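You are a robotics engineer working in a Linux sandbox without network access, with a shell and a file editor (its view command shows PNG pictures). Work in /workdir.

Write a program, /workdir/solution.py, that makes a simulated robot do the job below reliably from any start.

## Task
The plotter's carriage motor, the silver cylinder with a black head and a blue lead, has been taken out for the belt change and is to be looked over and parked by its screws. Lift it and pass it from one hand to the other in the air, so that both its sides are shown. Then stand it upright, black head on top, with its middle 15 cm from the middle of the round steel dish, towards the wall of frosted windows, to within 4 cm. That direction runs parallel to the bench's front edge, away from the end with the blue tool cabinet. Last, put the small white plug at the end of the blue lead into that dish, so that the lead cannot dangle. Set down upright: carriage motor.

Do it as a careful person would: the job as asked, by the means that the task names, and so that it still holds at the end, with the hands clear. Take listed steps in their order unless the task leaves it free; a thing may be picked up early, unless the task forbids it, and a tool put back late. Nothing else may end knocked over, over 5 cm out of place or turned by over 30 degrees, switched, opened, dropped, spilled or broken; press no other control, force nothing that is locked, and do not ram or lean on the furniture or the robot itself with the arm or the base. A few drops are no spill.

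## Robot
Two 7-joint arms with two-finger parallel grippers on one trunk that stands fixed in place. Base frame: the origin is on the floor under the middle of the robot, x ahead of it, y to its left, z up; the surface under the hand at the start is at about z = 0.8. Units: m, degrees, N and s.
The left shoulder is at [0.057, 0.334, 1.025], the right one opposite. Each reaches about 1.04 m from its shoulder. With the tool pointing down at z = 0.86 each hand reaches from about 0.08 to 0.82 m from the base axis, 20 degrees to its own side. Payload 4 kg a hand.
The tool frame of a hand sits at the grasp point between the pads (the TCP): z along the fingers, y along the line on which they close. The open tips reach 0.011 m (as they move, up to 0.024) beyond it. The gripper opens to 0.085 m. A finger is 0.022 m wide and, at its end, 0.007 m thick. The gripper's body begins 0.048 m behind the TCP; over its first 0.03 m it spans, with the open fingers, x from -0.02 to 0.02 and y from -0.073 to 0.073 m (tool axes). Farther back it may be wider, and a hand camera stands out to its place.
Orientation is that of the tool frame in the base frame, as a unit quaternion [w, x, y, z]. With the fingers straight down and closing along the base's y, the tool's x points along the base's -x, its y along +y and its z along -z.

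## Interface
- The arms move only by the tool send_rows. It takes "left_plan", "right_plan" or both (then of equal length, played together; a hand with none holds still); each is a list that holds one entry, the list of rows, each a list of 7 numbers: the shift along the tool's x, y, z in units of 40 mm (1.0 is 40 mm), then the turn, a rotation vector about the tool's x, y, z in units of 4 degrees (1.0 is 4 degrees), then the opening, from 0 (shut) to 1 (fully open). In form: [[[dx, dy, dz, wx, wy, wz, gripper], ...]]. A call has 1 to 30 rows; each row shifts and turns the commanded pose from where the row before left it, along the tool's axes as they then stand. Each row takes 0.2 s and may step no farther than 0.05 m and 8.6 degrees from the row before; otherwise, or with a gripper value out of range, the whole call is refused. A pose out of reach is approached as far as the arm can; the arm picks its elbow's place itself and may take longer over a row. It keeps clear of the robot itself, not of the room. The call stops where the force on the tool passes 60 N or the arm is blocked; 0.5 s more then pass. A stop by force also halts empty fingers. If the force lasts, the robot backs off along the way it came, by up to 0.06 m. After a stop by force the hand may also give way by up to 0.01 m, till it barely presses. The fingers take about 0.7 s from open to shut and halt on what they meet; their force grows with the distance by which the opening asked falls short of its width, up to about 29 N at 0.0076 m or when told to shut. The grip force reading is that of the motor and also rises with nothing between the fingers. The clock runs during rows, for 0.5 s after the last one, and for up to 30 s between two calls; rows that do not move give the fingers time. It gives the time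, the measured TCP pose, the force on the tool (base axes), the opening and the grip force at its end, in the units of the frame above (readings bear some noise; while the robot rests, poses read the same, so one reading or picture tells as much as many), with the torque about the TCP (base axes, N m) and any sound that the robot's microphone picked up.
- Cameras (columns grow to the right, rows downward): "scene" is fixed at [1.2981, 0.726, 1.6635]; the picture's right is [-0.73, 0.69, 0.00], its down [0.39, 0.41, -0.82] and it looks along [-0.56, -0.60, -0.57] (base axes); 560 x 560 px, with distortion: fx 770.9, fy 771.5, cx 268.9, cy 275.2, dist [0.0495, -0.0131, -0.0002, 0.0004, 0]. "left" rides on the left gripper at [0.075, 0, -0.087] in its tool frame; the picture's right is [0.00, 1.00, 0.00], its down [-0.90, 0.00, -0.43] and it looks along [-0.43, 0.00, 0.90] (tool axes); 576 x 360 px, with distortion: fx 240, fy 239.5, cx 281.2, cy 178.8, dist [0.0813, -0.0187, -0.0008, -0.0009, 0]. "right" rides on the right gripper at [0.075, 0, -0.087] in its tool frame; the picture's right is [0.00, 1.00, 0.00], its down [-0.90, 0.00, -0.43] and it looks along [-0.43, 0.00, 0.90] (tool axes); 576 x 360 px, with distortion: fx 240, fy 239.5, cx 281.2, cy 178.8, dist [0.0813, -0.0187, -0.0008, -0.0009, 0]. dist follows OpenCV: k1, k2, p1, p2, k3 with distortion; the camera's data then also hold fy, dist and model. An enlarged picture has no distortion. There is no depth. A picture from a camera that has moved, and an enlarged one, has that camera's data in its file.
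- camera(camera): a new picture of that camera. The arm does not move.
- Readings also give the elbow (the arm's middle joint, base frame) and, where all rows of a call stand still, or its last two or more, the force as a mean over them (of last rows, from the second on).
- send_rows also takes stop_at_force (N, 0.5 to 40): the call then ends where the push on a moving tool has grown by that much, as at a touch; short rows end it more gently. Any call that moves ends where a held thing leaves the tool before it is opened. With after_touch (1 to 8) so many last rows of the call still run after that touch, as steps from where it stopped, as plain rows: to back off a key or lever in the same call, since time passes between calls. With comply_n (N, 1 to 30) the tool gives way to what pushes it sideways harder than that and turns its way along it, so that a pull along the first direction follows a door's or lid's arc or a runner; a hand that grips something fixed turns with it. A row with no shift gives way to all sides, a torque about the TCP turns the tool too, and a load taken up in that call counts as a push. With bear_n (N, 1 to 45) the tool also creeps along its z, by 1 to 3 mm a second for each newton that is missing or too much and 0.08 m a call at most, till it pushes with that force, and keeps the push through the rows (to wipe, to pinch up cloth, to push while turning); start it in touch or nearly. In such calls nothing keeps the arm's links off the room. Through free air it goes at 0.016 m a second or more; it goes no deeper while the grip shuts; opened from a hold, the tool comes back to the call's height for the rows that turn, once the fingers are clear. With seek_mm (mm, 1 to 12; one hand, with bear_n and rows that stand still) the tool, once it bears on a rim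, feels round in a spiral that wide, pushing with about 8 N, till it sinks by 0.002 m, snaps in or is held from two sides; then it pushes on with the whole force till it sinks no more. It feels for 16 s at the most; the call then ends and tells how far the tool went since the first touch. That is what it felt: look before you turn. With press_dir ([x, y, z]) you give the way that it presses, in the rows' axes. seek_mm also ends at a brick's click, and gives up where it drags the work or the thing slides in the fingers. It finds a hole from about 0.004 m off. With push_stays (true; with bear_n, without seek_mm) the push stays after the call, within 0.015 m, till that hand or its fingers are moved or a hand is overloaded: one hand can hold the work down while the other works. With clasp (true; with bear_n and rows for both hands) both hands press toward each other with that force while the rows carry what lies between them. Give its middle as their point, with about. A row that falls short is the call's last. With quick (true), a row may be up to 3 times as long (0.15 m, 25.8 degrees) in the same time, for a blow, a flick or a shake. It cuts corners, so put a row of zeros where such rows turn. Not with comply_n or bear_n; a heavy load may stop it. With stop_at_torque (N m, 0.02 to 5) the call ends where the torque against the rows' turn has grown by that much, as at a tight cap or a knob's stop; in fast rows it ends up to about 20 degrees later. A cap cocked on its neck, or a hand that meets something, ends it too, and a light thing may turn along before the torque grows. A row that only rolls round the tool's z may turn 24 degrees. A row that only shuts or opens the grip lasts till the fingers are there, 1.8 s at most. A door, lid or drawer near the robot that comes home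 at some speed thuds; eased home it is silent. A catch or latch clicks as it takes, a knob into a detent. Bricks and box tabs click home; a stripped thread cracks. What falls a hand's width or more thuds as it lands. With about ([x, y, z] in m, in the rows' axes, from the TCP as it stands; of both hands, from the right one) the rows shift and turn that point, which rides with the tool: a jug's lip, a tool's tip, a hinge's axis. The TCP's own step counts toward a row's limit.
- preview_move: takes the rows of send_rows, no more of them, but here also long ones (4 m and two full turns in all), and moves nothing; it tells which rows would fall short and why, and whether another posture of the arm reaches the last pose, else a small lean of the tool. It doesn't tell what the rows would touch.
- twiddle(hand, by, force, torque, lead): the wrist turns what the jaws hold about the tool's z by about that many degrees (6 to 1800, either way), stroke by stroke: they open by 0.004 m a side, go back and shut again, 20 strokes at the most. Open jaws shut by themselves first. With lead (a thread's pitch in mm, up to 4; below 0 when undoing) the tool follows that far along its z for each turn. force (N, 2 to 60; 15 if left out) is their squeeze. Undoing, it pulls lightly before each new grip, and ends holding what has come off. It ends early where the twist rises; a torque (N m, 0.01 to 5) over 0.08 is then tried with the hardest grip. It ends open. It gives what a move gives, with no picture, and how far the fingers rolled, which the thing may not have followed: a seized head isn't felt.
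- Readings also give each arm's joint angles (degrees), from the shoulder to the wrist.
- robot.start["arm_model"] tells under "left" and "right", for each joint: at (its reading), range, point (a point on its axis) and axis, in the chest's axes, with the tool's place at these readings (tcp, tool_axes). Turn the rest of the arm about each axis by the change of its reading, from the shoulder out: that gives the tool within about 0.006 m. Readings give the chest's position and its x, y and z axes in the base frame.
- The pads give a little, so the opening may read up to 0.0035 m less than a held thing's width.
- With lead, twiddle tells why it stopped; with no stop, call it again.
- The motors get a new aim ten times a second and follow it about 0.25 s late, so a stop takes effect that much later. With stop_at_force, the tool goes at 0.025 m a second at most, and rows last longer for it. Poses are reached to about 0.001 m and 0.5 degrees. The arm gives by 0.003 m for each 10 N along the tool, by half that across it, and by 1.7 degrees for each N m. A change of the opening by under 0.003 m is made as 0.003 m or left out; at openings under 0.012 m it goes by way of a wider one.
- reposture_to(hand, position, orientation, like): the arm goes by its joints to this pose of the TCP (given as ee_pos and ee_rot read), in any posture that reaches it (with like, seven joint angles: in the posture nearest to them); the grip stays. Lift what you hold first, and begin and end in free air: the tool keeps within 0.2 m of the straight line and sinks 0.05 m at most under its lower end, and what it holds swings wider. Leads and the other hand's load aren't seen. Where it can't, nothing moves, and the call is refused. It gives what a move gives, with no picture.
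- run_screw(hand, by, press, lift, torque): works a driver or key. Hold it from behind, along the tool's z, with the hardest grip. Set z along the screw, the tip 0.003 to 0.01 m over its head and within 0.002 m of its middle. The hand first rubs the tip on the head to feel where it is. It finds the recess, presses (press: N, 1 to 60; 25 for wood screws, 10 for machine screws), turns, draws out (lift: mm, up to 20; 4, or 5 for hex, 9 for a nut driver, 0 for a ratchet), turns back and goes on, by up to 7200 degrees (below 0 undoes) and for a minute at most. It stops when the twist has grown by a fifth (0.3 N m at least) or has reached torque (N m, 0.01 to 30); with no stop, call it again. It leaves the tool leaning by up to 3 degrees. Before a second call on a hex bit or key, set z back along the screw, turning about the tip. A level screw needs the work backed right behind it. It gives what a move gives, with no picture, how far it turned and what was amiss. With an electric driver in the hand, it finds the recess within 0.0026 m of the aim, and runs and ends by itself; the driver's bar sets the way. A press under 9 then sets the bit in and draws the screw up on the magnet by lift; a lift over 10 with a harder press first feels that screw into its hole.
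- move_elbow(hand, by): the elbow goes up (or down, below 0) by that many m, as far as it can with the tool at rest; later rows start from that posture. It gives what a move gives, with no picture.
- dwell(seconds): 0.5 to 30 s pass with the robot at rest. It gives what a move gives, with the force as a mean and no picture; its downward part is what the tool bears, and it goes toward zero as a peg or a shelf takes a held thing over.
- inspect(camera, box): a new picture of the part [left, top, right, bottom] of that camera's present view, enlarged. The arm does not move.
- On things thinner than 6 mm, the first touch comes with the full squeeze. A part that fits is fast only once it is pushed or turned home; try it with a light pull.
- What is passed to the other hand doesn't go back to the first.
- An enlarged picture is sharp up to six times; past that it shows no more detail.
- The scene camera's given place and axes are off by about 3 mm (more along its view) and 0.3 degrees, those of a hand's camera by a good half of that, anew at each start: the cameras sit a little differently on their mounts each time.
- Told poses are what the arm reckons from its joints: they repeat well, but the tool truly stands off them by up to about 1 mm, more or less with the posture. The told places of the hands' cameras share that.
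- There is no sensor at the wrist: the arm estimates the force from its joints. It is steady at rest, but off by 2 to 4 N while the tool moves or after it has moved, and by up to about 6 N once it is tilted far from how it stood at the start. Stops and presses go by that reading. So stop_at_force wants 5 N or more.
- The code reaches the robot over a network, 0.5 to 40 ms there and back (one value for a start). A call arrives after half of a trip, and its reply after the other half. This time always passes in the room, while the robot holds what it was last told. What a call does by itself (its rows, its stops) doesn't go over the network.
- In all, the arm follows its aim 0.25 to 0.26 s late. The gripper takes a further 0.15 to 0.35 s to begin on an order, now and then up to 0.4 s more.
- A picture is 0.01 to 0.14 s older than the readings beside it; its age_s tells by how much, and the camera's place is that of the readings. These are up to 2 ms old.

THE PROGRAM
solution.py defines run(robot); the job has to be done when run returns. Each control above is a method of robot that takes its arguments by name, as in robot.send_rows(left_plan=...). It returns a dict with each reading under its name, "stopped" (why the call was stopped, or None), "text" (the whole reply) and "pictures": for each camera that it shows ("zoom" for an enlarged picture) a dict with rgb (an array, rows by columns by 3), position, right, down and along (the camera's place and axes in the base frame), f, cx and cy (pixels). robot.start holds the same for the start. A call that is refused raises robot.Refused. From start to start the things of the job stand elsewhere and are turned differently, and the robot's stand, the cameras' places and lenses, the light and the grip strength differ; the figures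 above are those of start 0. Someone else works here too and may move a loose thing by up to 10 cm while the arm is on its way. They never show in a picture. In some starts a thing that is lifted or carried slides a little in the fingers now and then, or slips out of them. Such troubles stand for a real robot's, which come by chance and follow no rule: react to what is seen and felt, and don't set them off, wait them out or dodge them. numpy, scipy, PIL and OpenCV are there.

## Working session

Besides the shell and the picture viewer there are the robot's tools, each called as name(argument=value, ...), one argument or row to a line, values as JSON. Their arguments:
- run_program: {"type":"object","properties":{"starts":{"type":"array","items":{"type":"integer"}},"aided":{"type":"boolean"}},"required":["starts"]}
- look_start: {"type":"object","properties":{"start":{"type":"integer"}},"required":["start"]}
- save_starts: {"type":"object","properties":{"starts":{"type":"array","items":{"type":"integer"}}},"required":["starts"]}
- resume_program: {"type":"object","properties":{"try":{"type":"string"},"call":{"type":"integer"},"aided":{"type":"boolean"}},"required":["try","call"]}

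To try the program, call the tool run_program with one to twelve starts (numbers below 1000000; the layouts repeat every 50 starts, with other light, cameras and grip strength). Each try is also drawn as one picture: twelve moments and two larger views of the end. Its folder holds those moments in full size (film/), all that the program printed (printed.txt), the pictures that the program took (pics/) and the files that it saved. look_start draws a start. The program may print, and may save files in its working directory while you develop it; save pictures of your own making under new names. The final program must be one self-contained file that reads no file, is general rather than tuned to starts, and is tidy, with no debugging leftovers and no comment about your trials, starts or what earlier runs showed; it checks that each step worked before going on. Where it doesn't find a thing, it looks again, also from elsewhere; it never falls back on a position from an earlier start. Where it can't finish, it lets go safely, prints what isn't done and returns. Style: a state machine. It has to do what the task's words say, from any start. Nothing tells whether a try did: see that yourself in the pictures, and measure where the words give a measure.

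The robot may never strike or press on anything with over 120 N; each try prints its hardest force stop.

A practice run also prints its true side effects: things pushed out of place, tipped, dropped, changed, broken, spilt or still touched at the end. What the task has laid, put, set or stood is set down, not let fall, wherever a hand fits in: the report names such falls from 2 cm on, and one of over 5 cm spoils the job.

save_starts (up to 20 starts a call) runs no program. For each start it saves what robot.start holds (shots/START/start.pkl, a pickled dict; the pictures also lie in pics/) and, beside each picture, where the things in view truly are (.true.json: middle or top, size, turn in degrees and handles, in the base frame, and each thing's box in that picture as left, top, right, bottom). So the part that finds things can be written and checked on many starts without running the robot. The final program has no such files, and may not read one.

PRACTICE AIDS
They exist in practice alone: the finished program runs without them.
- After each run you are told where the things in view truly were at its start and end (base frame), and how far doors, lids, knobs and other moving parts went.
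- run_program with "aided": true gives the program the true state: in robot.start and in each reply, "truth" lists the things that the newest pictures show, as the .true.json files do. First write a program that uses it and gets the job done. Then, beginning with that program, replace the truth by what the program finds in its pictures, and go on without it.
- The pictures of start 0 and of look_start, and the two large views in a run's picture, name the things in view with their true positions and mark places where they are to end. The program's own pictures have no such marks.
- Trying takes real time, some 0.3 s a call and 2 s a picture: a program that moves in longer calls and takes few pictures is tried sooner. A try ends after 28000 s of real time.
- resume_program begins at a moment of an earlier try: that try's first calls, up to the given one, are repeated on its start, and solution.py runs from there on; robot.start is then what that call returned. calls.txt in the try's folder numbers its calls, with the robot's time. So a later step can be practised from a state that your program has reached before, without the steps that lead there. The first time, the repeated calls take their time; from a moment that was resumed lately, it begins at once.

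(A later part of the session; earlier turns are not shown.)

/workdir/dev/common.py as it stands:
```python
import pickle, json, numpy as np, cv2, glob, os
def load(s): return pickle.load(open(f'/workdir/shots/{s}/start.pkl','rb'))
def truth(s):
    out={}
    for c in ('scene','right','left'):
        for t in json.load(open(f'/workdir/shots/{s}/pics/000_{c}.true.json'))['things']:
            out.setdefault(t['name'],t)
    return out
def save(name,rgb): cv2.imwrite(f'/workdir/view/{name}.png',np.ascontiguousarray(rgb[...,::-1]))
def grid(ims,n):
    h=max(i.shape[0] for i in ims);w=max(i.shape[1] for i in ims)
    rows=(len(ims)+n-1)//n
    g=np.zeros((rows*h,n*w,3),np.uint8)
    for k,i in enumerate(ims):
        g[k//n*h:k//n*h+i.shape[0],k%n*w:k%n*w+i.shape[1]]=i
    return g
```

run_program(
  starts=[1,2,3,5,6,7,9,10,11,15],
  aided=true,
)

```text
start 1: the program ran to its end; ended at 156 s after 90 calls; force stops 0; side effects: none; picture: runs/009_start1/film.png
truly, at the start (base frame, m): carriage motor middle [0.751, -0.034, 0.859], turned -42.0 degrees; service bench top [0.72, 0.02, 0.8], turned -90.0 degrees; motor lead plug middle [0.547, -0.06, 0.806], turned 138.0 degrees; steel parts dish middle [0.58, -0.13, 0.813], turned -90.0 degrees; cover screw middle [0.57, -0.133, 0.807], turned -135.0 degrees; cover screw middle [0.59, -0.149, 0.807], turned 100.0 degrees; star screwdriver middle [0.534, -0.4, 0.813], turned -90.0 degrees; cover screw middle [0.589, -0.108, 0.807], turned -130.0 degrees; foam swab middle [0.695, -0.292, 0.806], turned -87.0 degrees; left mount screw middle [0.714, -0.028, 0.908], turned -42.0 degrees; motor pulley middle [0.734, -0.038, 0.92], turned to -0.0 degrees (shut 0.0, open 360.0); right mount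 screw middle [0.752, -0.045, 0.908], turned -42.0 degrees; felt oiler middle [0.678, -0.455, 0.807], turned -87.0 degrees; motor lead middle [0.642, 0.014, 0.803]; rear mount screw middle [0.744, -0.006, 0.908], turned -42.0 degrees; right bench drawer middle [0.559, -0.401, 0.691], slid to 0.0 (shut 0.0, open 0.33)
truly, at the end (base frame, m): carriage motor middle [0.576, 0.018, 0.862], turned 106.0 degrees; service bench top [0.72, 0.02, 0.8], turned -90.0 degrees; motor lead plug middle [0.742, 0.016, 0.806], turned 78.0 degrees; steel parts dish middle [0.58, -0.13, 0.813], turned -90.0 degrees; motor pulley middle [0.596, 0.007, 0.922], turned to -0.0 degrees (shut 0.0, open 360.0); right mount screw middle [0.583, 0.024, 0.912], turned 106.0 degrees; left mount screw middle [0.607, -0.011, 0.907], turned 106.0 degrees; tension spring middle [0.538, 0.016, 0.918], turned 106.0 degrees; rear mount screw middle [0.569, -0.014, 0.909], turned 106.0 degrees; motor lead middle [0.622, 0.007, 0.804]; cover screw middle [0.589, -0.108, 0.807], turned -130.0 degrees; sponge middle [0.735, 0.3, 0.816]; cover screw middle [0.57, -0.133, 0.807], turned -135.0 degrees; cover screw middle [0.59, -0.149, 0.807], turned 100.0 degrees; star screwdriver middle [0.534, -0.4, 0.813], turned -90.0 degrees; middle bench drawer middle [0.56, 0.02, 0.691], slid to 0.0 (shut 0.0, open 0.33)
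truly, parts that move: motor pulley turns from 0 (shut) to 360 (open) degrees: -0 at the start, -0 to -0 on the way, -0 at the end; right bench drawer slides from 0 (shut) to 330 (open) mm: 0 at the start, 0 to 0 on the way, 0 at the end; volts dial turns from 0 (shut) to 240 (open) degrees: 0 at the start, 0 to 0 on the way, 0 at the end; middle bench drawer slides from 0 (shut) to 330 (open) mm: 0 at the start, 0 to 0 on the way, 0 at the end
r plug-goal [162  -4 806] y19 t0
NO LAY

start 2: the program ran to its end; ended at 177 s after 112 calls; force stops 0; side effects: none; picture: runs/009_start2/film.png
truly, at the start (base frame, m): carriage motor middle [0.651, 0.084, 0.859], turned 96.0 degrees; service bench top [0.72, -0.03, 0.8], turned -90.0 degrees; motor lead plug middle [0.819, -0.035, 0.806], turned -84.0 degrees; steel parts dish middle [0.58, -0.18, 0.813], turned -90.0 degrees; tension spring middle [0.611, 0.094, 0.912], turned 96.0 degrees; rear mount screw middle [0.637, 0.058, 0.908], turned 96.0 degrees; right mount screw middle [0.657, 0.093, 0.908], turned 96.0 degrees; motor pulley middle [0.666, 0.076, 0.92], turned to -0.0 degrees (shut 0.0, open 360.0); left mount screw middle [0.674, 0.054, 0.908], turned 96.0 degrees; cover screw middle [0.57, -0.183, 0.807], turned -135.0 degrees; cover screw middle [0.589, -0.158, 0.807], turned -130.0 degrees; cover screw middle [0.59, -0.199, 0.807], turned 100.0 degrees; motor lead middle [0.698, -0.026, 0.803]; sponge middle [0.735, 0.25, 0.816]
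truly, at the end (base frame, m): carriage motor middle [0.572, -0.026, 0.859], turned 105.0 degrees; service bench top [0.72, -0.03, 0.8], turned -90.0 degrees; motor lead plug middle [0.584, -0.186, 0.813], turned 67.0 degrees; steel parts dish middle [0.58, -0.18, 0.813], turned -90.0 degrees; star screwdriver middle [0.534, -0.45, 0.813], turned -90.0 degrees; cover screw middle [0.59, -0.199, 0.807], turned 100.0 degrees; cover screw middle [0.57, -0.183, 0.807], turned -136.0 degrees; felt oiler middle [0.678, -0.505, 0.807], turned -87.0 degrees; foam swab middle [0.695, -0.342, 0.806], turned -87.0 degrees; rear mount screw middle [0.562, -0.054, 0.908], turned 105.0 degrees; cover screw middle [0.589, -0.158, 0.807], turned -130.0 degrees
truly, parts that move: motor pulley turns from 0 (shut) to 360 (open) degrees: -0 at the start, -0 to -0 on the way, -0 at the end; volts dial turns from 0 (shut) to 240 (open) degrees: 0 at the start, 0 to 0 on the way, 0 at the end; tester power switch turns from -12 (shut) to 12 (open) degrees: -12 at the start, -12 to -12 on the way, -12 at the end; middle bench drawer slides from 0 (shut) to 330 (open) mm: 0 at the start, 0 to 0 on the way, 0 at the end
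l plug-goal [165 -55 806] y7 t0
end [589 -33 800] y105 t0 plug-dish [ 0.004 -0.006  0.013] t 176.6

start 3: the program ran to its end; ended at 136 s after 88 calls; force stops 0; side effects: none; picture: runs/009_start3/film.png
truly, at the start (base frame, m): carriage motor middle [0.861, 0.057, 0.859], turned 49.0 degrees; service bench top [0.77, 0.07, 0.8], turned -90.0 degrees; motor lead plug middle [0.888, -0.147, 0.806], turned -132.0 degrees; steel parts dish middle [0.63, -0.08, 0.813], turned -90.0 degrees; cover screw middle [0.62, -0.083, 0.807], turned -135.0 degrees; cover screw middle [0.64, -0.099, 0.807], turned 100.0 degrees; cover screw middle [0.639, -0.058, 0.807], turned -130.0 degrees; star screwdriver middle [0.584, -0.35, 0.813], turned -90.0 degrees
truly, at the end (base frame, m): carriage motor middle [0.622, 0.077, 0.86], turned 104.0 degrees; service bench top [0.77, 0.07, 0.8], turned -90.0 degrees; motor lead plug middle [0.759, 0.041, 0.806], turned 89.0 degrees; steel parts dish middle [0.63, -0.08, 0.813], turned -90.0 degrees; motor pulley middle [0.638, 0.075, 0.921], turned to -0.0 degrees (shut 0.0, open 360.0); tension spring middle [0.581, 0.085, 0.913], turned 104.0 degrees; motor lead middle [0.649, 0.029, 0.805]; cover screw middle [0.639, -0.058, 0.807], turned -130.0 degrees; cover screw middle [0.62, -0.083, 0.807], turned -135.0 degrees; cover screw middle [0.64, -0.099, 0.807], turned 100.0 degrees; sponge middle [0.785, 0.35, 0.816]; star screwdriver middle [0.584, -0.35, 0.813], turned -90.0 degrees; middle bench drawer middle [0.61, 0.07, 0.691], slid to 0.0 (shut 0.0, open 0.33); volts dial middle [0.944, 0.355, 0.861], turned to 0.0 degrees (shut 0.0, open 240.0); dusting brush middle [0.945, -0.122, 0.804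], turned -82.0 degrees; foam swab middle [0.745, -0.243, 0.806], turned -87.0 degrees
truly, parts that move: motor pulley turns from 0 (shut) to 360 (open) degrees: -0 at the start, -0 to -0 on the way, -0 at the end; volts dial turns from 0 (shut) to 240 (open) degrees: 0 at the start, 0 to 0 on the way, 0 at the end; middle bench drawer slides from 0 (shut) to 330 (open) mm: 0 at the start, 0 to 0 on the way, 0 at the end
r plug-goal [129 -29 806] y12 t0
NO LAY

start 5: the program ran to its end; ended at 189 s after 113 calls; force stops 0; side effects: none; picture: runs/009_start5/film.png
truly, at the start (base frame, m): carriage motor middle [0.666, 0.134, 0.859], turned 117.0 degrees; service bench top [0.72, 0.02, 0.8], turned -90.0 degrees; motor lead plug middle [0.865, 0.083, 0.806], turned -63.0 degrees; steel parts dish middle [0.58, -0.13, 0.813], turned -90.0 degrees; cover screw middle [0.57, -0.133, 0.807], turned -135.0 degrees; tension spring middle [0.625, 0.129, 0.912], turned 117.0 degrees; cover screw middle [0.589, -0.108, 0.807], turned -130.0 degrees; cover screw middle [0.59, -0.149, 0.807], turned 100.0 degrees; motor pulley middle [0.683, 0.131, 0.92], turned to -0.0 degrees (shut 0.0, open 360.0); star screwdriver middle [0.534, -0.4, 0.813], turned -90.0 degrees; foam swab middle [0.695, -0.292, 0.806], turned -87.0 degrees
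truly, at the end (base frame, m): carriage motor middle [0.572, 0.023, 0.859], turned 105.0 degrees; service bench top [0.72, 0.02, 0.8], turned -90.0 degrees; motor lead plug middle [0.583, -0.139, 0.812], turned 11.0 degrees; steel parts dish middle [0.58, -0.13, 0.813], turned -90.0 degrees; star screwdriver middle [0.534, -0.4, 0.813], turned -90.0 degrees; felt oiler middle [0.678, -0.455, 0.807], turned -87.0 degrees; foam swab middle [0.695, -0.292, 0.806], turned -87.0 degrees
truly, parts that move: motor pulley turns from 0 (shut) to 360 (open) degrees: -0 at the start, -0 to -0 on the way, -0 at the end; volts dial turns from 0 (shut) to 240 (open) degrees: 0 at the start, 0 to 0 on the way, 0 at the end; tester power switch turns from -12 (shut) to 12 (open) degrees: -12 at the start, -12 to -12 on the way, -12 at the end; middle bench drawer slides from 0 (shut) to 330 (open) mm: 0 at the start, 0 to 0 on the way, 0 at the end
l plug-goal [168 -72 806] y6 t0
end [589  16 800] y105 t0 plug-dish [ 0.003 -0.009  0.012] t 189.2

start 6: the program ran to its end; ended at 118 s after 71 calls; force stops 0; side effects: motor tipped; motor is still touched; picture: runs/009_start6/film.png
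truly, at the start (base frame, m): carriage motor middle [0.812, -0.049, 0.859], turned 167.0 degrees; service bench top [0.77, 0.02, 0.8], turned -90.0 degrees; motor lead plug middle [0.978, 0.073, 0.806], turned -13.0 degrees; steel parts dish middle [0.63, -0.13, 0.813], turned -90.0 degrees; cover screw middle [0.62, -0.133, 0.807], turned -135.0 degrees; cover screw middle [0.64, -0.149, 0.807], turned 100.0 degrees; cover screw middle [0.639, -0.108, 0.807], turned -130.0 degrees; star screwdriver middle [0.584, -0.4, 0.813], turned -90.0 degrees; tension spring middle [0.79, -0.083, 0.912], turned 167.0 degrees; foam swab middle [0.745, -0.293, 0.806], turned -87.0 degrees; right mount screw middle [0.806, -0.04, 0.908], turned 167.0 degrees; rear mount screw middle [0.831, -0.07, 0.908], turned 167.0 degrees; motor pulley middle [0.825, -0.037, 0.92], turned to -0.0 degrees (shut 0.0, open 360.0); left mount screw middle [0.847, -0.036, 0.908], turned 167.0 degrees; felt oiler middle [0.728, -0.455, 0.807], turned -87.0 degrees; right bench drawer middle [0.609, -0.401, 0.691], slid to 0.0 (shut 0.0, open 0.33)
truly, at the end (base frame, m): carriage motor middle [0.453, -0.439, 1.159], turned -174.0 degrees; service bench top [0.77, 0.02, 0.8], turned -90.0 degrees; motor lead plug middle [0.467, -0.492, 0.835], turned -43.0 degrees; steel parts dish middle [0.63, -0.13, 0.813], turned -90.0 degrees; right mount screw middle [0.461, -0.396, 1.184], turned -174.0 degrees; motor pulley middle [0.475, -0.381, 1.174], turned to -0.0 degrees (shut 0.0, open 360.0); left mount screw middle [0.483, -0.385, 1.15], turned -174.0 degrees; rear mount screw middle [0.498, -0.408, 1.176], turned -174.0 degrees; tension spring middle [0.486, -0.421, 1.216], turned -174.0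 degrees; motor lead middle [0.473, -0.483, 0.976]; star screwdriver middle [0.584, -0.4, 0.813], turned -90.0 degrees
truly, parts that move: motor pulley turns from 0 (shut) to 360 (open) degrees: -0 at the start, -0 to -0 on the way, -0 at the end; right bench drawer slides from 0 (shut) to 330 (open) mm: 0 at the start, 0 to 0 on the way, 0 at the end; volts dial turns from 0 (shut) to 240 (open) degrees: 0 at the start, 0 to 0 on the way, 0 at the end
LOST left t 87.5 [0.584 0.191 1.09 ]
[501 -27 886] y170 t40

start 7: the program ran to its end; ended at 189 s after 114 calls; force stops 0; side effects: none; picture: runs/009_start7/film.png
truly, at the start (base frame, m): carriage motor middle [0.768, 0.019, 0.859], turned -139.0 degrees; service bench top [0.72, 0.02, 0.8], turned -90.0 degrees; motor lead plug middle [0.769, 0.225, 0.806], turned 41.0 degrees; steel parts dish middle [0.58, -0.13, 0.813], turned -90.0 degrees; cover screw middle [0.57, -0.133, 0.807], turned -135.0 degrees; cover screw middle [0.589, -0.108, 0.807], turned -130.0 degrees; cover screw middle [0.59, -0.149, 0.807], turned 100.0 degrees; star screwdriver middle [0.534, -0.4, 0.813], turned -90.0 degrees; tension spring middle [0.783, -0.019, 0.912], turned -139.0 degrees; motor pulley middle [0.766, 0.037, 0.92], turned to -0.0 degrees (shut 0.0, open 360.0); foam swab middle [0.695, -0.292, 0.806], turned -87.0 degrees; left mount screw middle [0.779, 0.056, 0.908], turned -139.0 degrees; rear mount screw middle [0.797, 0.022, 0.908], turned -139.0 degrees; middle bench drawer middle [0.56, 0.02, 0.691], slid to 0.0 (shut 0.0, open 0.33); sponge middle [0.735, 0.3, 0.816]
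truly, at the end (base frame, m): carriage motor middle [0.572, 0.023, 0.859], turned 105.0 degrees; service bench top [0.72, 0.02, 0.8], turned -90.0 degrees; motor lead plug middle [0.579, -0.13, 0.817], turned -175.0 degrees; steel parts dish middle [0.58, -0.13, 0.813], turned -90.0 degrees; star screwdriver middle [0.534, -0.4, 0.813], turned -90.0 degrees; felt oiler middle [0.678, -0.455, 0.807], turned -87.0 degrees; foam swab middle [0.695, -0.292, 0.806], turned -87.0 degrees
truly, parts that move: motor pulley turns from 0 (shut) to 360 (open) degrees: -0 at the start, -0 to -0 on the way, 0 at the end; middle bench drawer slides from 0 (shut) to 330 (open) mm: 0 at the start, 0 to 0 on the way, 0 at the end; volts dial turns from 0 (shut) to 240 (open) degrees: 0 at the start, 0 to 0 on the way, 0 at the end
l plug-goal [178 -57 808] y-6 t0
end [589  16 800] y105 t0 plug-dish [-0.001  0.     0.017] t 188.9

start 9: the program ran to its end; ended at 140 s after 89 calls; force stops 0; side effects: none; picture: runs/009_start9/film.png
truly, at the start (base frame, m): carriage motor middle [0.783, -0.129, 0.859], turned 10.0 degrees; service bench top [0.72, -0.03, 0.8], turned -90.0 degrees; motor lead plug middle [0.678, -0.306, 0.806], turned -170.0 degrees; steel parts dish middle [0.58, -0.18, 0.813], turned -90.0 degrees; cover screw middle [0.57, -0.183, 0.807], turned -135.0 degrees; cover screw middle [0.59, -0.199, 0.807], turned 100.0 degrees; star screwdriver middle [0.534, -0.45, 0.813], turned -90.0 degrees; cover screw middle [0.589, -0.158, 0.807], turned -130.0 degrees; foam swab middle [0.695, -0.342, 0.806], turned -87.0 degrees; motor lead middle [0.678, -0.185, 0.803]; left mount screw middle [0.756, -0.155, 0.908], turned 10.0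 degrees; motor pulley middle [0.776, -0.145, 0.92], turned to -0.0 degrees (shut 0.0, open 360.0); rear mount screw middle [0.757, -0.117, 0.908], turned 10.0 degrees; felt oiler middle [0.678, -0.505, 0.807], turned -87.0 degrees; right mount screw middle [0.793, -0.135, 0.908], turned 10.0 degrees; right bench drawer middle [0.559, -0.451, 0.691], slid to 0.0 (shut 0.0, open 0.33)
truly, at the end (base frame, m): carriage motor middle [0.573, -0.021, 0.861], turned 106.0 degrees; service bench top [0.72, -0.03, 0.8], turned -90.0 degrees; motor lead plug middle [0.709, -0.057, 0.806], turned 79.0 degrees; steel parts dish middle [0.58, -0.18, 0.813], turned -90.0 degrees; motor pulley middle [0.591, -0.02, 0.922], turned to -0.0 degrees (shut 0.0, open 360.0); left mount screw middle [0.603, -0.041, 0.912], turned 106.0 degrees; rear mount screw middle [0.565, -0.043, 0.913], turned 106.0 degrees; tension spring middle [0.534, -0.013, 0.915], turned 106.0 degrees; motor lead middle [0.6, -0.061, 0.805]; cover screw middle [0.589, -0.158, 0.807], turned -130.0 degrees; cover screw middle [0.57, -0.183, 0.807], turned -135.0 degrees; cover screw middle [0.59, -0.199, 0.807], turned 100.0 degrees; sponge middle [0.735, 0.25, 0.816]; star screwdriver middle [0.534, -0.45, 0.813], turned -90.0 degrees; middle bench drawer middle [0.56, -0.03, 0.691], slid to 0.0 (shut 0.0, open 0.33); felt oiler middle [0.678, -0.505, 0.807], turned -87.0 degrees
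truly, parts that move: motor pulley turns from 0 (shut) to 360 (open) degrees: -0 at the start, -0 to -0 on the way, -0 at the end; right bench drawer slides from 0 (shut) to 330 (open) mm: 0 at the start, 0 to 0 on the way, 0 at the end; volts dial turns from 0 (shut) to 240 (open) degrees: 0 at the start, 0 to 0 on the way, 0 at the end; middle bench drawer slides from 0 (shut) to 330 (open) mm: 0 at the start, 0 to 0 on the way, 0 at the end
r plug-goal [129 -27 806] y10 t0
NO LAY

start 10: the program ran to its end; ended at 186 s after 113 calls; force stops 0; side effects: none; picture: runs/009_start10/film.png
truly, at the start (base frame, m): carriage motor middle [0.734, -0.002, 0.859], turned 13.0 degrees; service bench top [0.77, 0.02, 0.8], turned -90.0 degrees; motor lead plug middle [0.799, 0.125, 0.806], turned 90.0 degrees; steel parts dish middle [0.63, -0.13, 0.813], turned -90.0 degrees; cover screw middle [0.62, -0.133, 0.807], turned -135.0 degrees; cover screw middle [0.64, -0.149, 0.807], turned 100.0 degrees; cover screw middle [0.639, -0.108, 0.807], turned -130.0 degrees; tension spring middle [0.738, 0.038, 0.912], turned 13.0 degrees; left mount screw middle [0.707, -0.029, 0.908], turned 13.0 degrees; motor pulley middle [0.727, -0.019, 0.92], turned to -0.0 degrees (shut 0.0, open 360.0); right mount screw middle [0.743, -0.008, 0.908], turned 13.0 degrees; star screwdriver middle [0.584, -0.4, 0.813], turned -90.0 degrees
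truly, at the end (base frame, m): carriage motor middle [0.616, 0.027, 0.859], turned 103.0 degrees; service bench top [0.77, 0.02, 0.8], turned -90.0 degrees; motor lead plug middle [0.634, -0.13, 0.814], turned -71.0 degrees; steel parts dish middle [0.63, -0.13, 0.813], turned -90.0 degrees; star screwdriver middle [0.584, -0.4, 0.813], turned -90.0 degrees
truly, parts that move: motor pulley turns from 0 (shut) to 360 (open) degrees: -0 at the start, -0 to -0 on the way, -0 at the end; volts dial turns from 0 (shut) to 240 (open) degrees: 0 at the start, 0 to 0 on the way, 0 at the end; middle bench drawer slides from 0 (shut) to 330 (open) mm: 0 at the start, 0 to 0 on the way, 0 at the end
r plug-goal [145  14 806] y23 t0
end [640  16 803] y105 t7 plug-dish [0.004 0.    0.014] t 186.3

start 11: the program ran to its end; ended at 205 s after 113 calls; force stops 0; side effects: none; picture: runs/009_start11/film.png
truly, at the start (base frame, m): carriage motor middle [0.772, -0.091, 0.859], turned 173.0 degrees; service bench top [0.72, 0.02, 0.8], turned -90.0 degrees; motor lead plug middle [0.925, 0.048, 0.806], turned -7.0 degrees; steel parts dish middle [0.58, -0.13, 0.813], turned -90.0 degrees; cover screw middle [0.57, -0.133, 0.807], turned -135.0 degrees; cover screw middle [0.59, -0.149, 0.807], turned 100.0 degrees; cover screw middle [0.589, -0.108, 0.807], turned -130.0 degrees; tension spring middle [0.754, -0.128, 0.912], turned 173.0 degrees; star screwdriver middle [0.534, -0.4, 0.813], turned -90.0 degrees; right mount screw middle [0.765, -0.083, 0.908], turned 173.0 degrees; motor pulley middle [0.784, -0.078, 0.92], turned to -0.0 degrees (shut 0.0, open 360.0); foam swab middle [0.695, -0.292, 0.806], turned -87.0 degrees; rear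 mount screw middle [0.794, -0.11, 0.908], turned 173.0 degrees; left mount screw middle [0.806, -0.074, 0.908], turned 173.0 degrees; middle bench drawer middle [0.56, 0.02, 0.691], slid to 0.0 (shut 0.0, open 0.33)
truly, at the end (base frame, m): carriage motor middle [0.57, 0.02, 0.859], turned 119.0 degrees; service bench top [0.72, 0.02, 0.8], turned -90.0 degrees; motor lead plug middle [0.57, -0.141, 0.814], turned -179.0 degrees; steel parts dish middle [0.58, -0.13, 0.813], turned -90.0 degrees; star screwdriver middle [0.534, -0.4, 0.813], turned -90.0 degrees; felt oiler middle [0.678, -0.455, 0.807], turned -87.0 degrees; foam swab middle [0.695, -0.292, 0.806], turned -87.0 degrees
truly, parts that move: motor pulley turns from 0 (shut) to 360 (open) degrees: -0 at the start, -0 to -0 on the way, -0 at the end; middle bench drawer slides from 0 (shut) to 330 (open) mm: 0 at the start, 0 to 0 on the way, 0 at the end; volts dial turns from 0 (shut) to 240 (open) degrees: 0 at the start, 0 to 0 on the way, 0 at the end; tester power switch turns from -12 (shut) to 12 (open) degrees: -12 at the start, -12 to -12 on the way, -12 at the end
r plug-goal [191  -9 806] y17 t0
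end [588  17 800] y119 t0 plug-dish [-0.01  -0.011  0.014] t 205.2

start 15: the program ran to its end; ended at 190 s after 114 calls; force stops 0; side effects: none; picture: runs/009_start15/film.png
truly, at the start (base frame, m): carriage motor middle [0.631, 0.028, 0.859], turned -125.0 degrees; service bench top [0.67, 0.02, 0.8], turned -90.0 degrees; motor lead plug middle [0.583, 0.228, 0.806], turned 55.0 degrees; steel parts dish middle [0.53, -0.13, 0.813], turned -90.0 degrees; left mount screw middle [0.633, 0.066, 0.908], turned -125.0 degrees; motor pulley middle [0.625, 0.044, 0.92], turned to -0.0 degrees (shut 0.0, open 360.0); cover screw middle [0.54, -0.149, 0.807], turned 100.0 degrees; cover screw middle [0.52, -0.133, 0.807], turned -135.0 degrees; cover screw middle [0.539, -0.108, 0.807], turned -130.0 degrees; right mount screw middle [0.621, 0.026, 0.908], turned -125.0 degrees; rear mount screw middle [0.659, 0.038, 0.908], turned -125.0 degrees; tension spring middle [0.655, -0.006, 0.912], turned -125.0 degrees; foam swab middle [0.645, -0.292, 0.806], turned -87.0 degrees; star screwdriver middle [0.484, -0.4, 0.813], turned -90.0 degrees; sponge middle [0.685, 0.3, 0.816]; motor lead middle [0.668, 0.142, 0.803]
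truly, at the end (base frame, m): carriage motor middle [0.522, 0.024, 0.859], turned 102.0 degrees; service bench top [0.67, 0.02, 0.8], turned -90.0 degrees; motor lead plug middle [0.533, -0.13, 0.814], turned -175.0 degrees; steel parts dish middle [0.53, -0.13, 0.813], turned -90.0 degrees; star screwdriver middle [0.484, -0.4, 0.813], turned -90.0 degrees; felt oiler middle [0.628, -0.455, 0.807], turned -87.0 degrees; foam swab middle [0.645, -0.292, 0.806], turned -87.0 degrees; sponge middle [0.685, 0.3, 0.816]; cover screw middle [0.54, -0.149, 0.807], turned 100.0 degrees; tension spring middle [0.482, 0.029, 0.912], turned 102.0 degrees; cover screw middle [0.52, -0.133, 0.807], turned -135.0 degrees
truly, parts that move: motor pulley turns from 0 (shut) to 360 (open) degrees: -0 at the start, -0 to -0 on the way, -0 at the end; volts dial turns from 0 (shut) to 240 (open) degrees: 0 at the start, 0 to 0 on the way, 0 at the end; tester power switch turns from -12 (shut) to 12 (open) degrees: -12 at the start, -12 to -12 on the way, -12 at the end
l plug-goal [186 -17 807] y23 t0
end [539  16 800] y102 t0 plug-dish [0.003 0.    0.014] t 190.4
```

```bash
cd /workdir; for s in 1 2 3 5 6 7 9 10 11 15; do echo "== $s: $(grep -E 'slid|inhand' runs/009_start$s/log.txt | sed -E 's/ +/ /g; s/slid //; s/inhand //' | tr '\n' ';') $(grep 's2_plug M' runs/009_start$s/log.txt | grep -o 't[0-9]* P')"; done; tail -22 runs/009_start6/log.txt | cut -c1-190
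```

```text
== 1: 65.3 hang0 [ 0 1 -1] y0 t0;67.2 hang1 [ 0 0 -1] y0 t0;69.2 hang2 [ 0 0 -1] y0 t0;72.8 held [ 0 -1 0] y2 t0;95.9 given [ 1 -1 0] y0 t0; t5 P
== 2: 55.0 hang0 [0 0 0] y0 t0;57.4 hang1 [0 1 0] y0 t0;59.3 hang2 [0 0 0] y0 t0;62.5 held [ 1 1 -1] y-2 t0;83.3 given [ 2 0 -1] y-4 t0; t0 P
== 3: 55.0 hang0 [ 0 0 -5] y1 t0;56.5 hang1 [ 0 1 -5] y1 t0;59.2 hang2 [ 0 0 -6] y1 t0;62.8 held [ 0 0 -6] y1 t0;86.3 given [ 0 -1 -1] y0 t0; t4 P
== 5: 58.6 hang0 [ 0 -1 0] y0 t0;60.8 hang1 [-1 -1 0] y0 t0;62.9 hang2 [-1 0 0] y0 t0;66.0 held [-1 0 0] y0 t0;86.9 given [ 2 -2 0] y-3 t0; t0 P
== 6: 66.6 hang0 [ 29 5 -28] y4 t18;68.4 hang1 [ 29 5 -28] y2 t18;70.3 hang2 [ 30 5 -28] y3 t18;73.4 held [ 30 5 -28] y5 t18; 
== 7: 62.1 hang0 [0 0 0] y0 t0;64.7 hang1 [1 0 0] y0 t0;67.4 hang2 [1 0 1] y0 t0;70.3 held [ 0 -1 0] y0 t0;94.9 given [ 0 -1 0] y0 t0; t0 P
== 9: 58.0 hang0 [ 0 0 -1] y0 t0;60.9 hang1 [ 0 -1 -1] y0 t0;62.9 hang2 [0 0 0] y0 t0;66.4 held [0 0 0] y0 t0;89.3 given [ 1 -2 -1] y0 t0; t6 P
== 10: 61.2 hang0 [ 0 -1 0] y0 t0;64.1 hang1 [0 0 0] y0 t0;66.2 hang2 [0 1 0] y0 t0;69.5 held [-1 -1 -1] y0 t0;90.8 given [ 1 -2 -1] y0 t0; t8 P
== 11: 62.2 hang0 [ 0 0 -1] y0 t0;64.6 hang1 [ 0 -1 0] y0 t0;67.4 hang2 [0 0 0] y0 t0;70.3 held [-1 0 0] y0 t0;95.0 given [ 2 0 -1] y0 t0; t0 P
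== 15: 60.3 hang0 [ -9 -26 -31] y1 t26;63.0 hang1 [ -8 -26 -31] y0 t25;65.0 hang2 [ -9 -26 -31] y-1 t25;68.3 held [ -9 -25 -31] y0 t27;96.0 given [-1 4 -3] y1 t3; t0 P
56.7 in3 M [826 -37 800] y167 t0 P [0.978, 0.073, 0.806] D [0.63, -0.13]
58.2 in4 M [826 -37 800] y167 t0 P [0.978, 0.073, 0.806] D [0.63, -0.13]
60.5 shut M [826 -37 800] y167 t0 P [0.978, 0.073, 0.806] D [0.63, -0.13] w 0.0473 Fz 0.5
66.6 hang0 M [ 796  -35 1092] y171 t18 P [0.838, -0.071, 0.827] D [0.63, -0.13] w 0.0469 Fz -5.4
66.6 hang0 slid [ 29   5 -28] y4 t18
68.4 hang1 M [ 722  -15 1102] y-177 t18 P [0.815, -0.04, 0.839] D [0.63, -0.13] w 0.0469 Fz -5.4
68.4 hang1 slid [ 29   5 -28] y2 t18
70.3 hang2 M [ 723  -15 1012] y-175 t18 P [0.803, -0.031, 0.809] D [0.63, -0.13] w 0.0469 Fz -5.5
70.3 hang2 slid [ 30   5 -28] y3 t18
73.4 held M [635  42 868] y-176 t11 P [0.809, -0.019, 0.806] D [0.63, -0.13] w 0.0469 Fz -4.9
73.4 held slid [ 30   5 -28] y5 t18
73.4 held REPOSTURE FAILED left
79.0 take0 M [635  42 868] y-176 t11 P [0.809, -0.019, 0.807] D [0.63, -0.13] w 0.0853 Fz -0.9
79.0 take0 off [ 0.148  45.1573]
79.8 take2 M [635  42 868] y-176 t11 P [0.809, -0.019, 0.807] D [0.63, -0.13] w 0.0853 Fz 0.8
79.8 take2 off [ 0.1699 44.7896]
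80.7 take4 M [635  42 868] y-176 t11 P [0.809, -0.019, 0.807] D [0.63, -0.13] w 0.0853 Fz 2.9
80.7 take4 off [ 0.1967 44.6926]
82.5 both M [635  42 868] y-176 t11 P [0.809, -0.019, 0.807] D [0.63, -0.13] w 0.0000 Fz 1.3
82.5 both forces [ 3.6 -3.2 -5.5] [-1.4  0.5  1.3]
89.0 lost M [501 -27 886] y170 t40 P [0.75, -0.041, 0.808] D [0.63, -0.13] w 0.0000 Fz 1.6
117.6 lost_plug M [ 559 -255 1124] y140 t83 P [0.574, -0.286, 0.835] D [0.63, -0.13]
```

```bash
cd /workdir && cat >> dev/common.py <<'E'
def records(run):
    out=[]
    with open(f'/workdir/runs/{run}/rec.pkl','rb') as f:
        while True:
            try: out.append(pickle.load(f))
            except EOFError: return out
def pic_of(r):
    p=dict(r['pic']);p['rgb']=cv2.imdecode(p['rgb'],1);return p
def sheet(items,n,scale=1.0,name='a'):
    ims=[]
    for label,im in items:
        im=cv2.resize(im,None,fx=scale,fy=scale,interpolation=cv2.INTER_AREA).copy();cv2.putText(im,label,(3,13),0,0.45,(255,255,0),1);ims.append(im)
    save(name,grid(ims,n))
E
python - <<'E'
import sys;sys.path.insert(0,'dev')
from common import *
it=[]
for s in (1,3,9,10,2,5,7,11,15):
    R=records(f'009_start{s}');r=[r for r in R if r['tag']=='s2_over' and r['cam']=='right'][0]
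    it.append((str(s),cv2.resize(pic_of(r)['rgb'][60:260,100:420],None,fx=1.5,fy=1.5)))
sheet(it,3)
E
```

```text
(no output)
```

View /workdir/view/a.png

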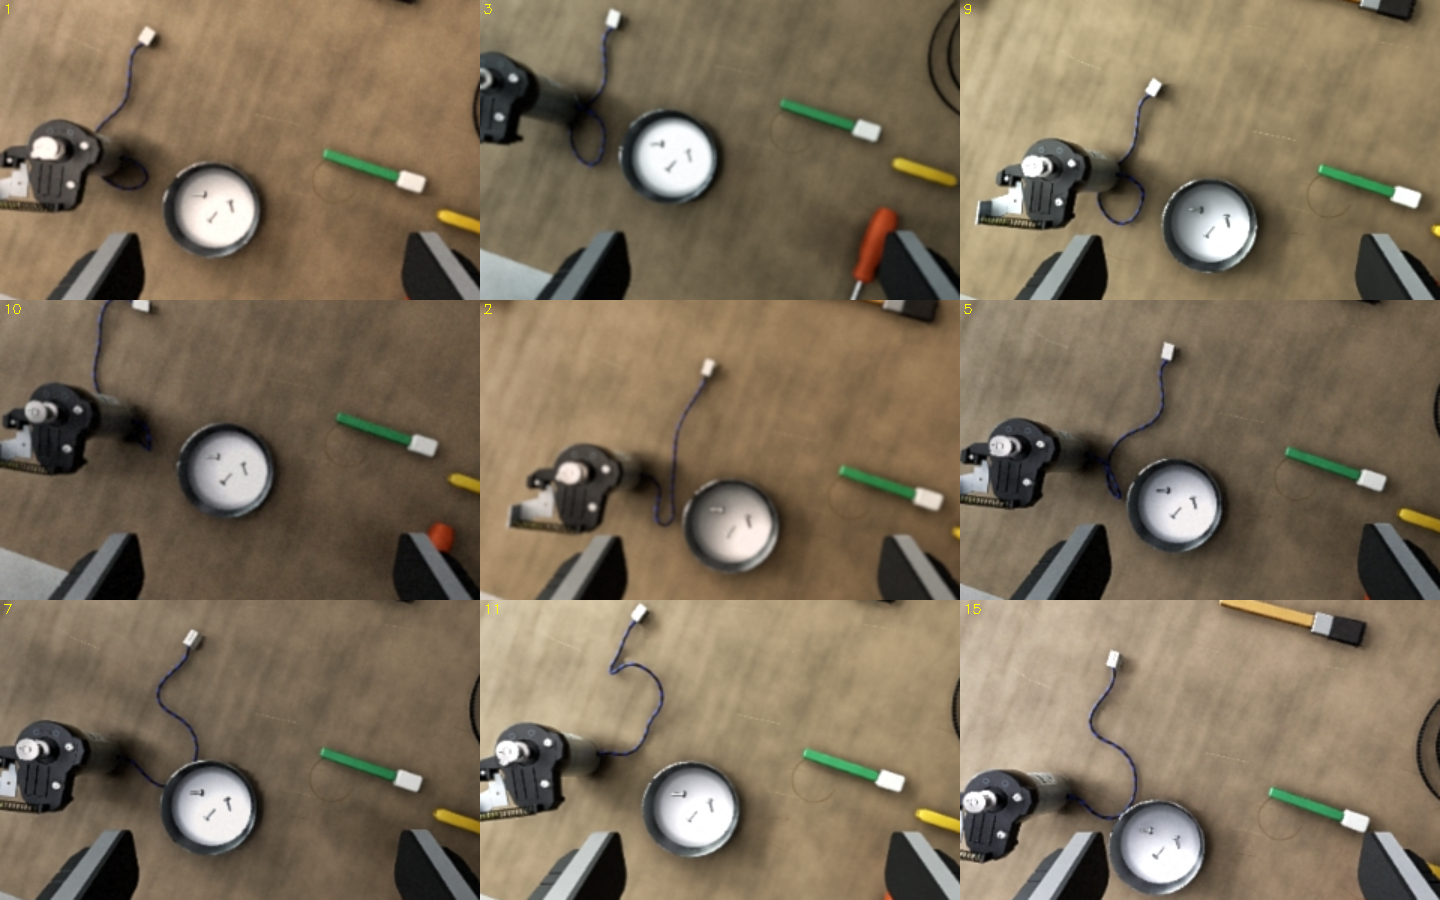

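```bash
cd /workdir && python - <<'E'
import sys;sys.path.insert(0,'dev')
from common import *
it=[]
for s in (15,6,3,5):
    R=records(f'009_start{s}')
    for tag,k in (('shut',0),('held',0),('held',1),('take0',0)):
        rs=[r for r in R if r['tag']==tag]
        it.append((f'{s} {tag}',pic_of(rs[min(k,len(rs)-1)])['rgb']))
sheet(it,4,0.72)
E
```

```text
(no output)
```

View /workdir/view/a.png

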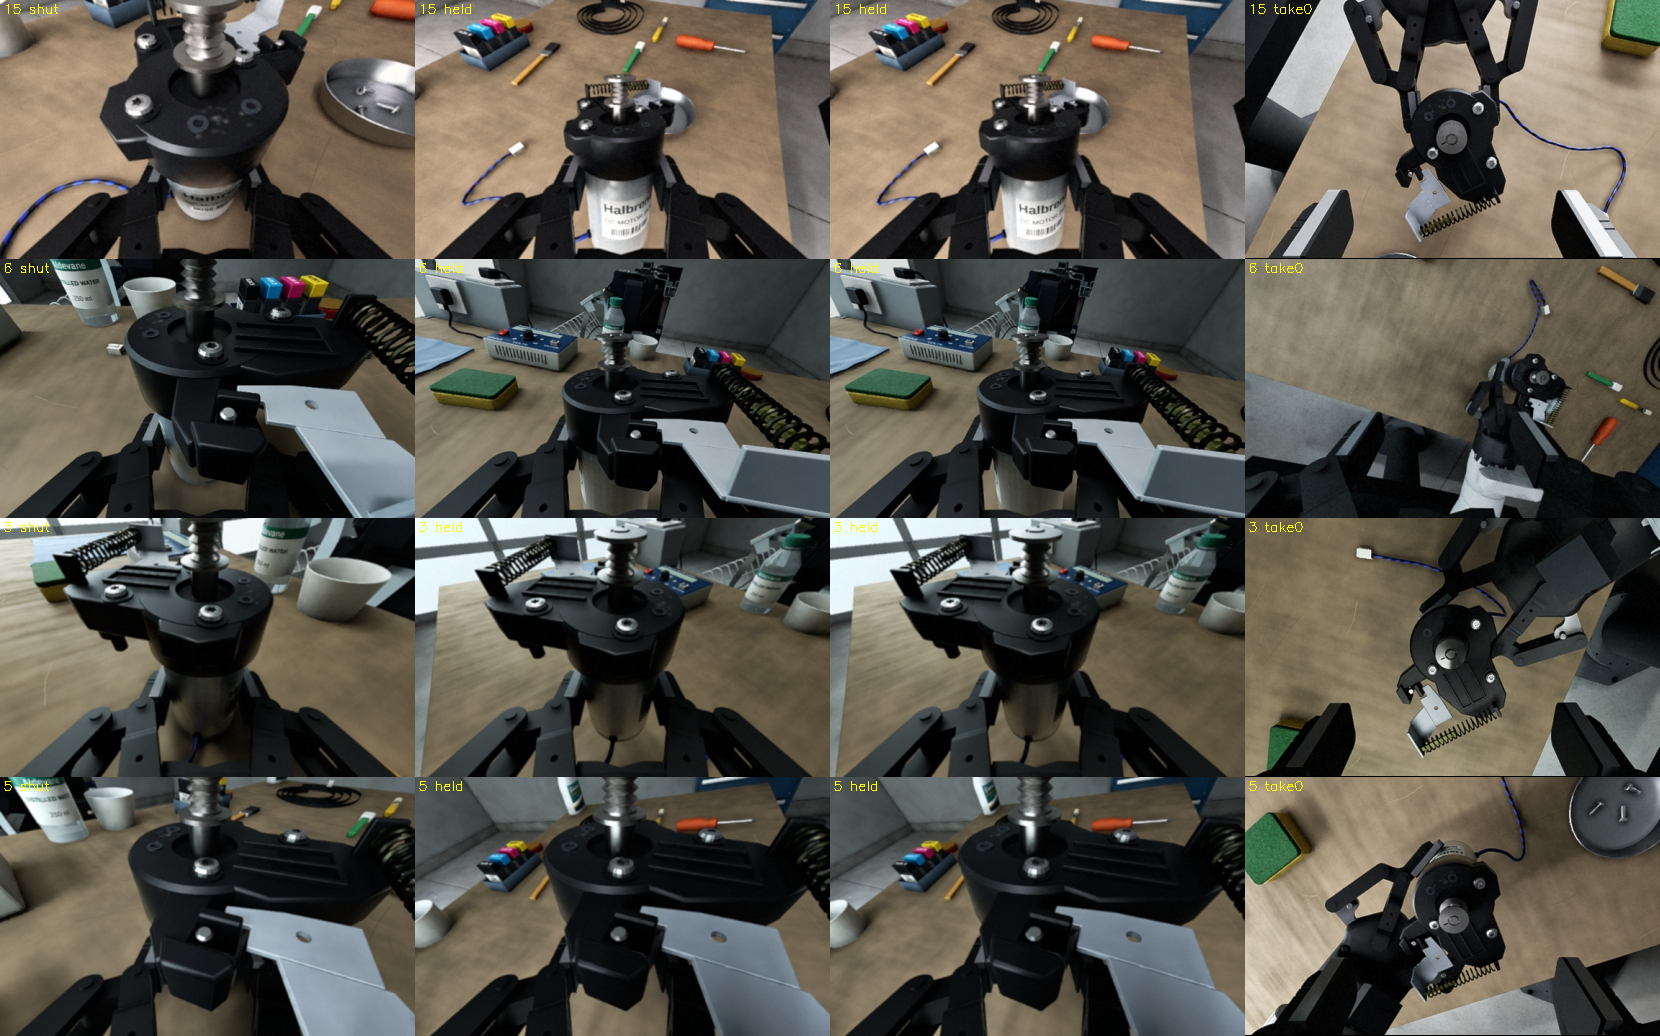

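```bash
cd /workdir && python - <<'E'
import sys;sys.path.insert(0,'dev')
from common import *
it=[]
for s in (2,7,10,15):
    R=records(f'009_start{s}')
    for tag,k in (('plug2',0),('plugleft',0),('s3_dish',0),('s3_dish',1)):
        rs=[r for r in R if r['tag']==tag]
        it.append((f'{s} {tag}',pic_of(rs[min(k,len(rs)-1)])['rgb']))
sheet(it,4,0.72)
E
```

```text
(no output)
```

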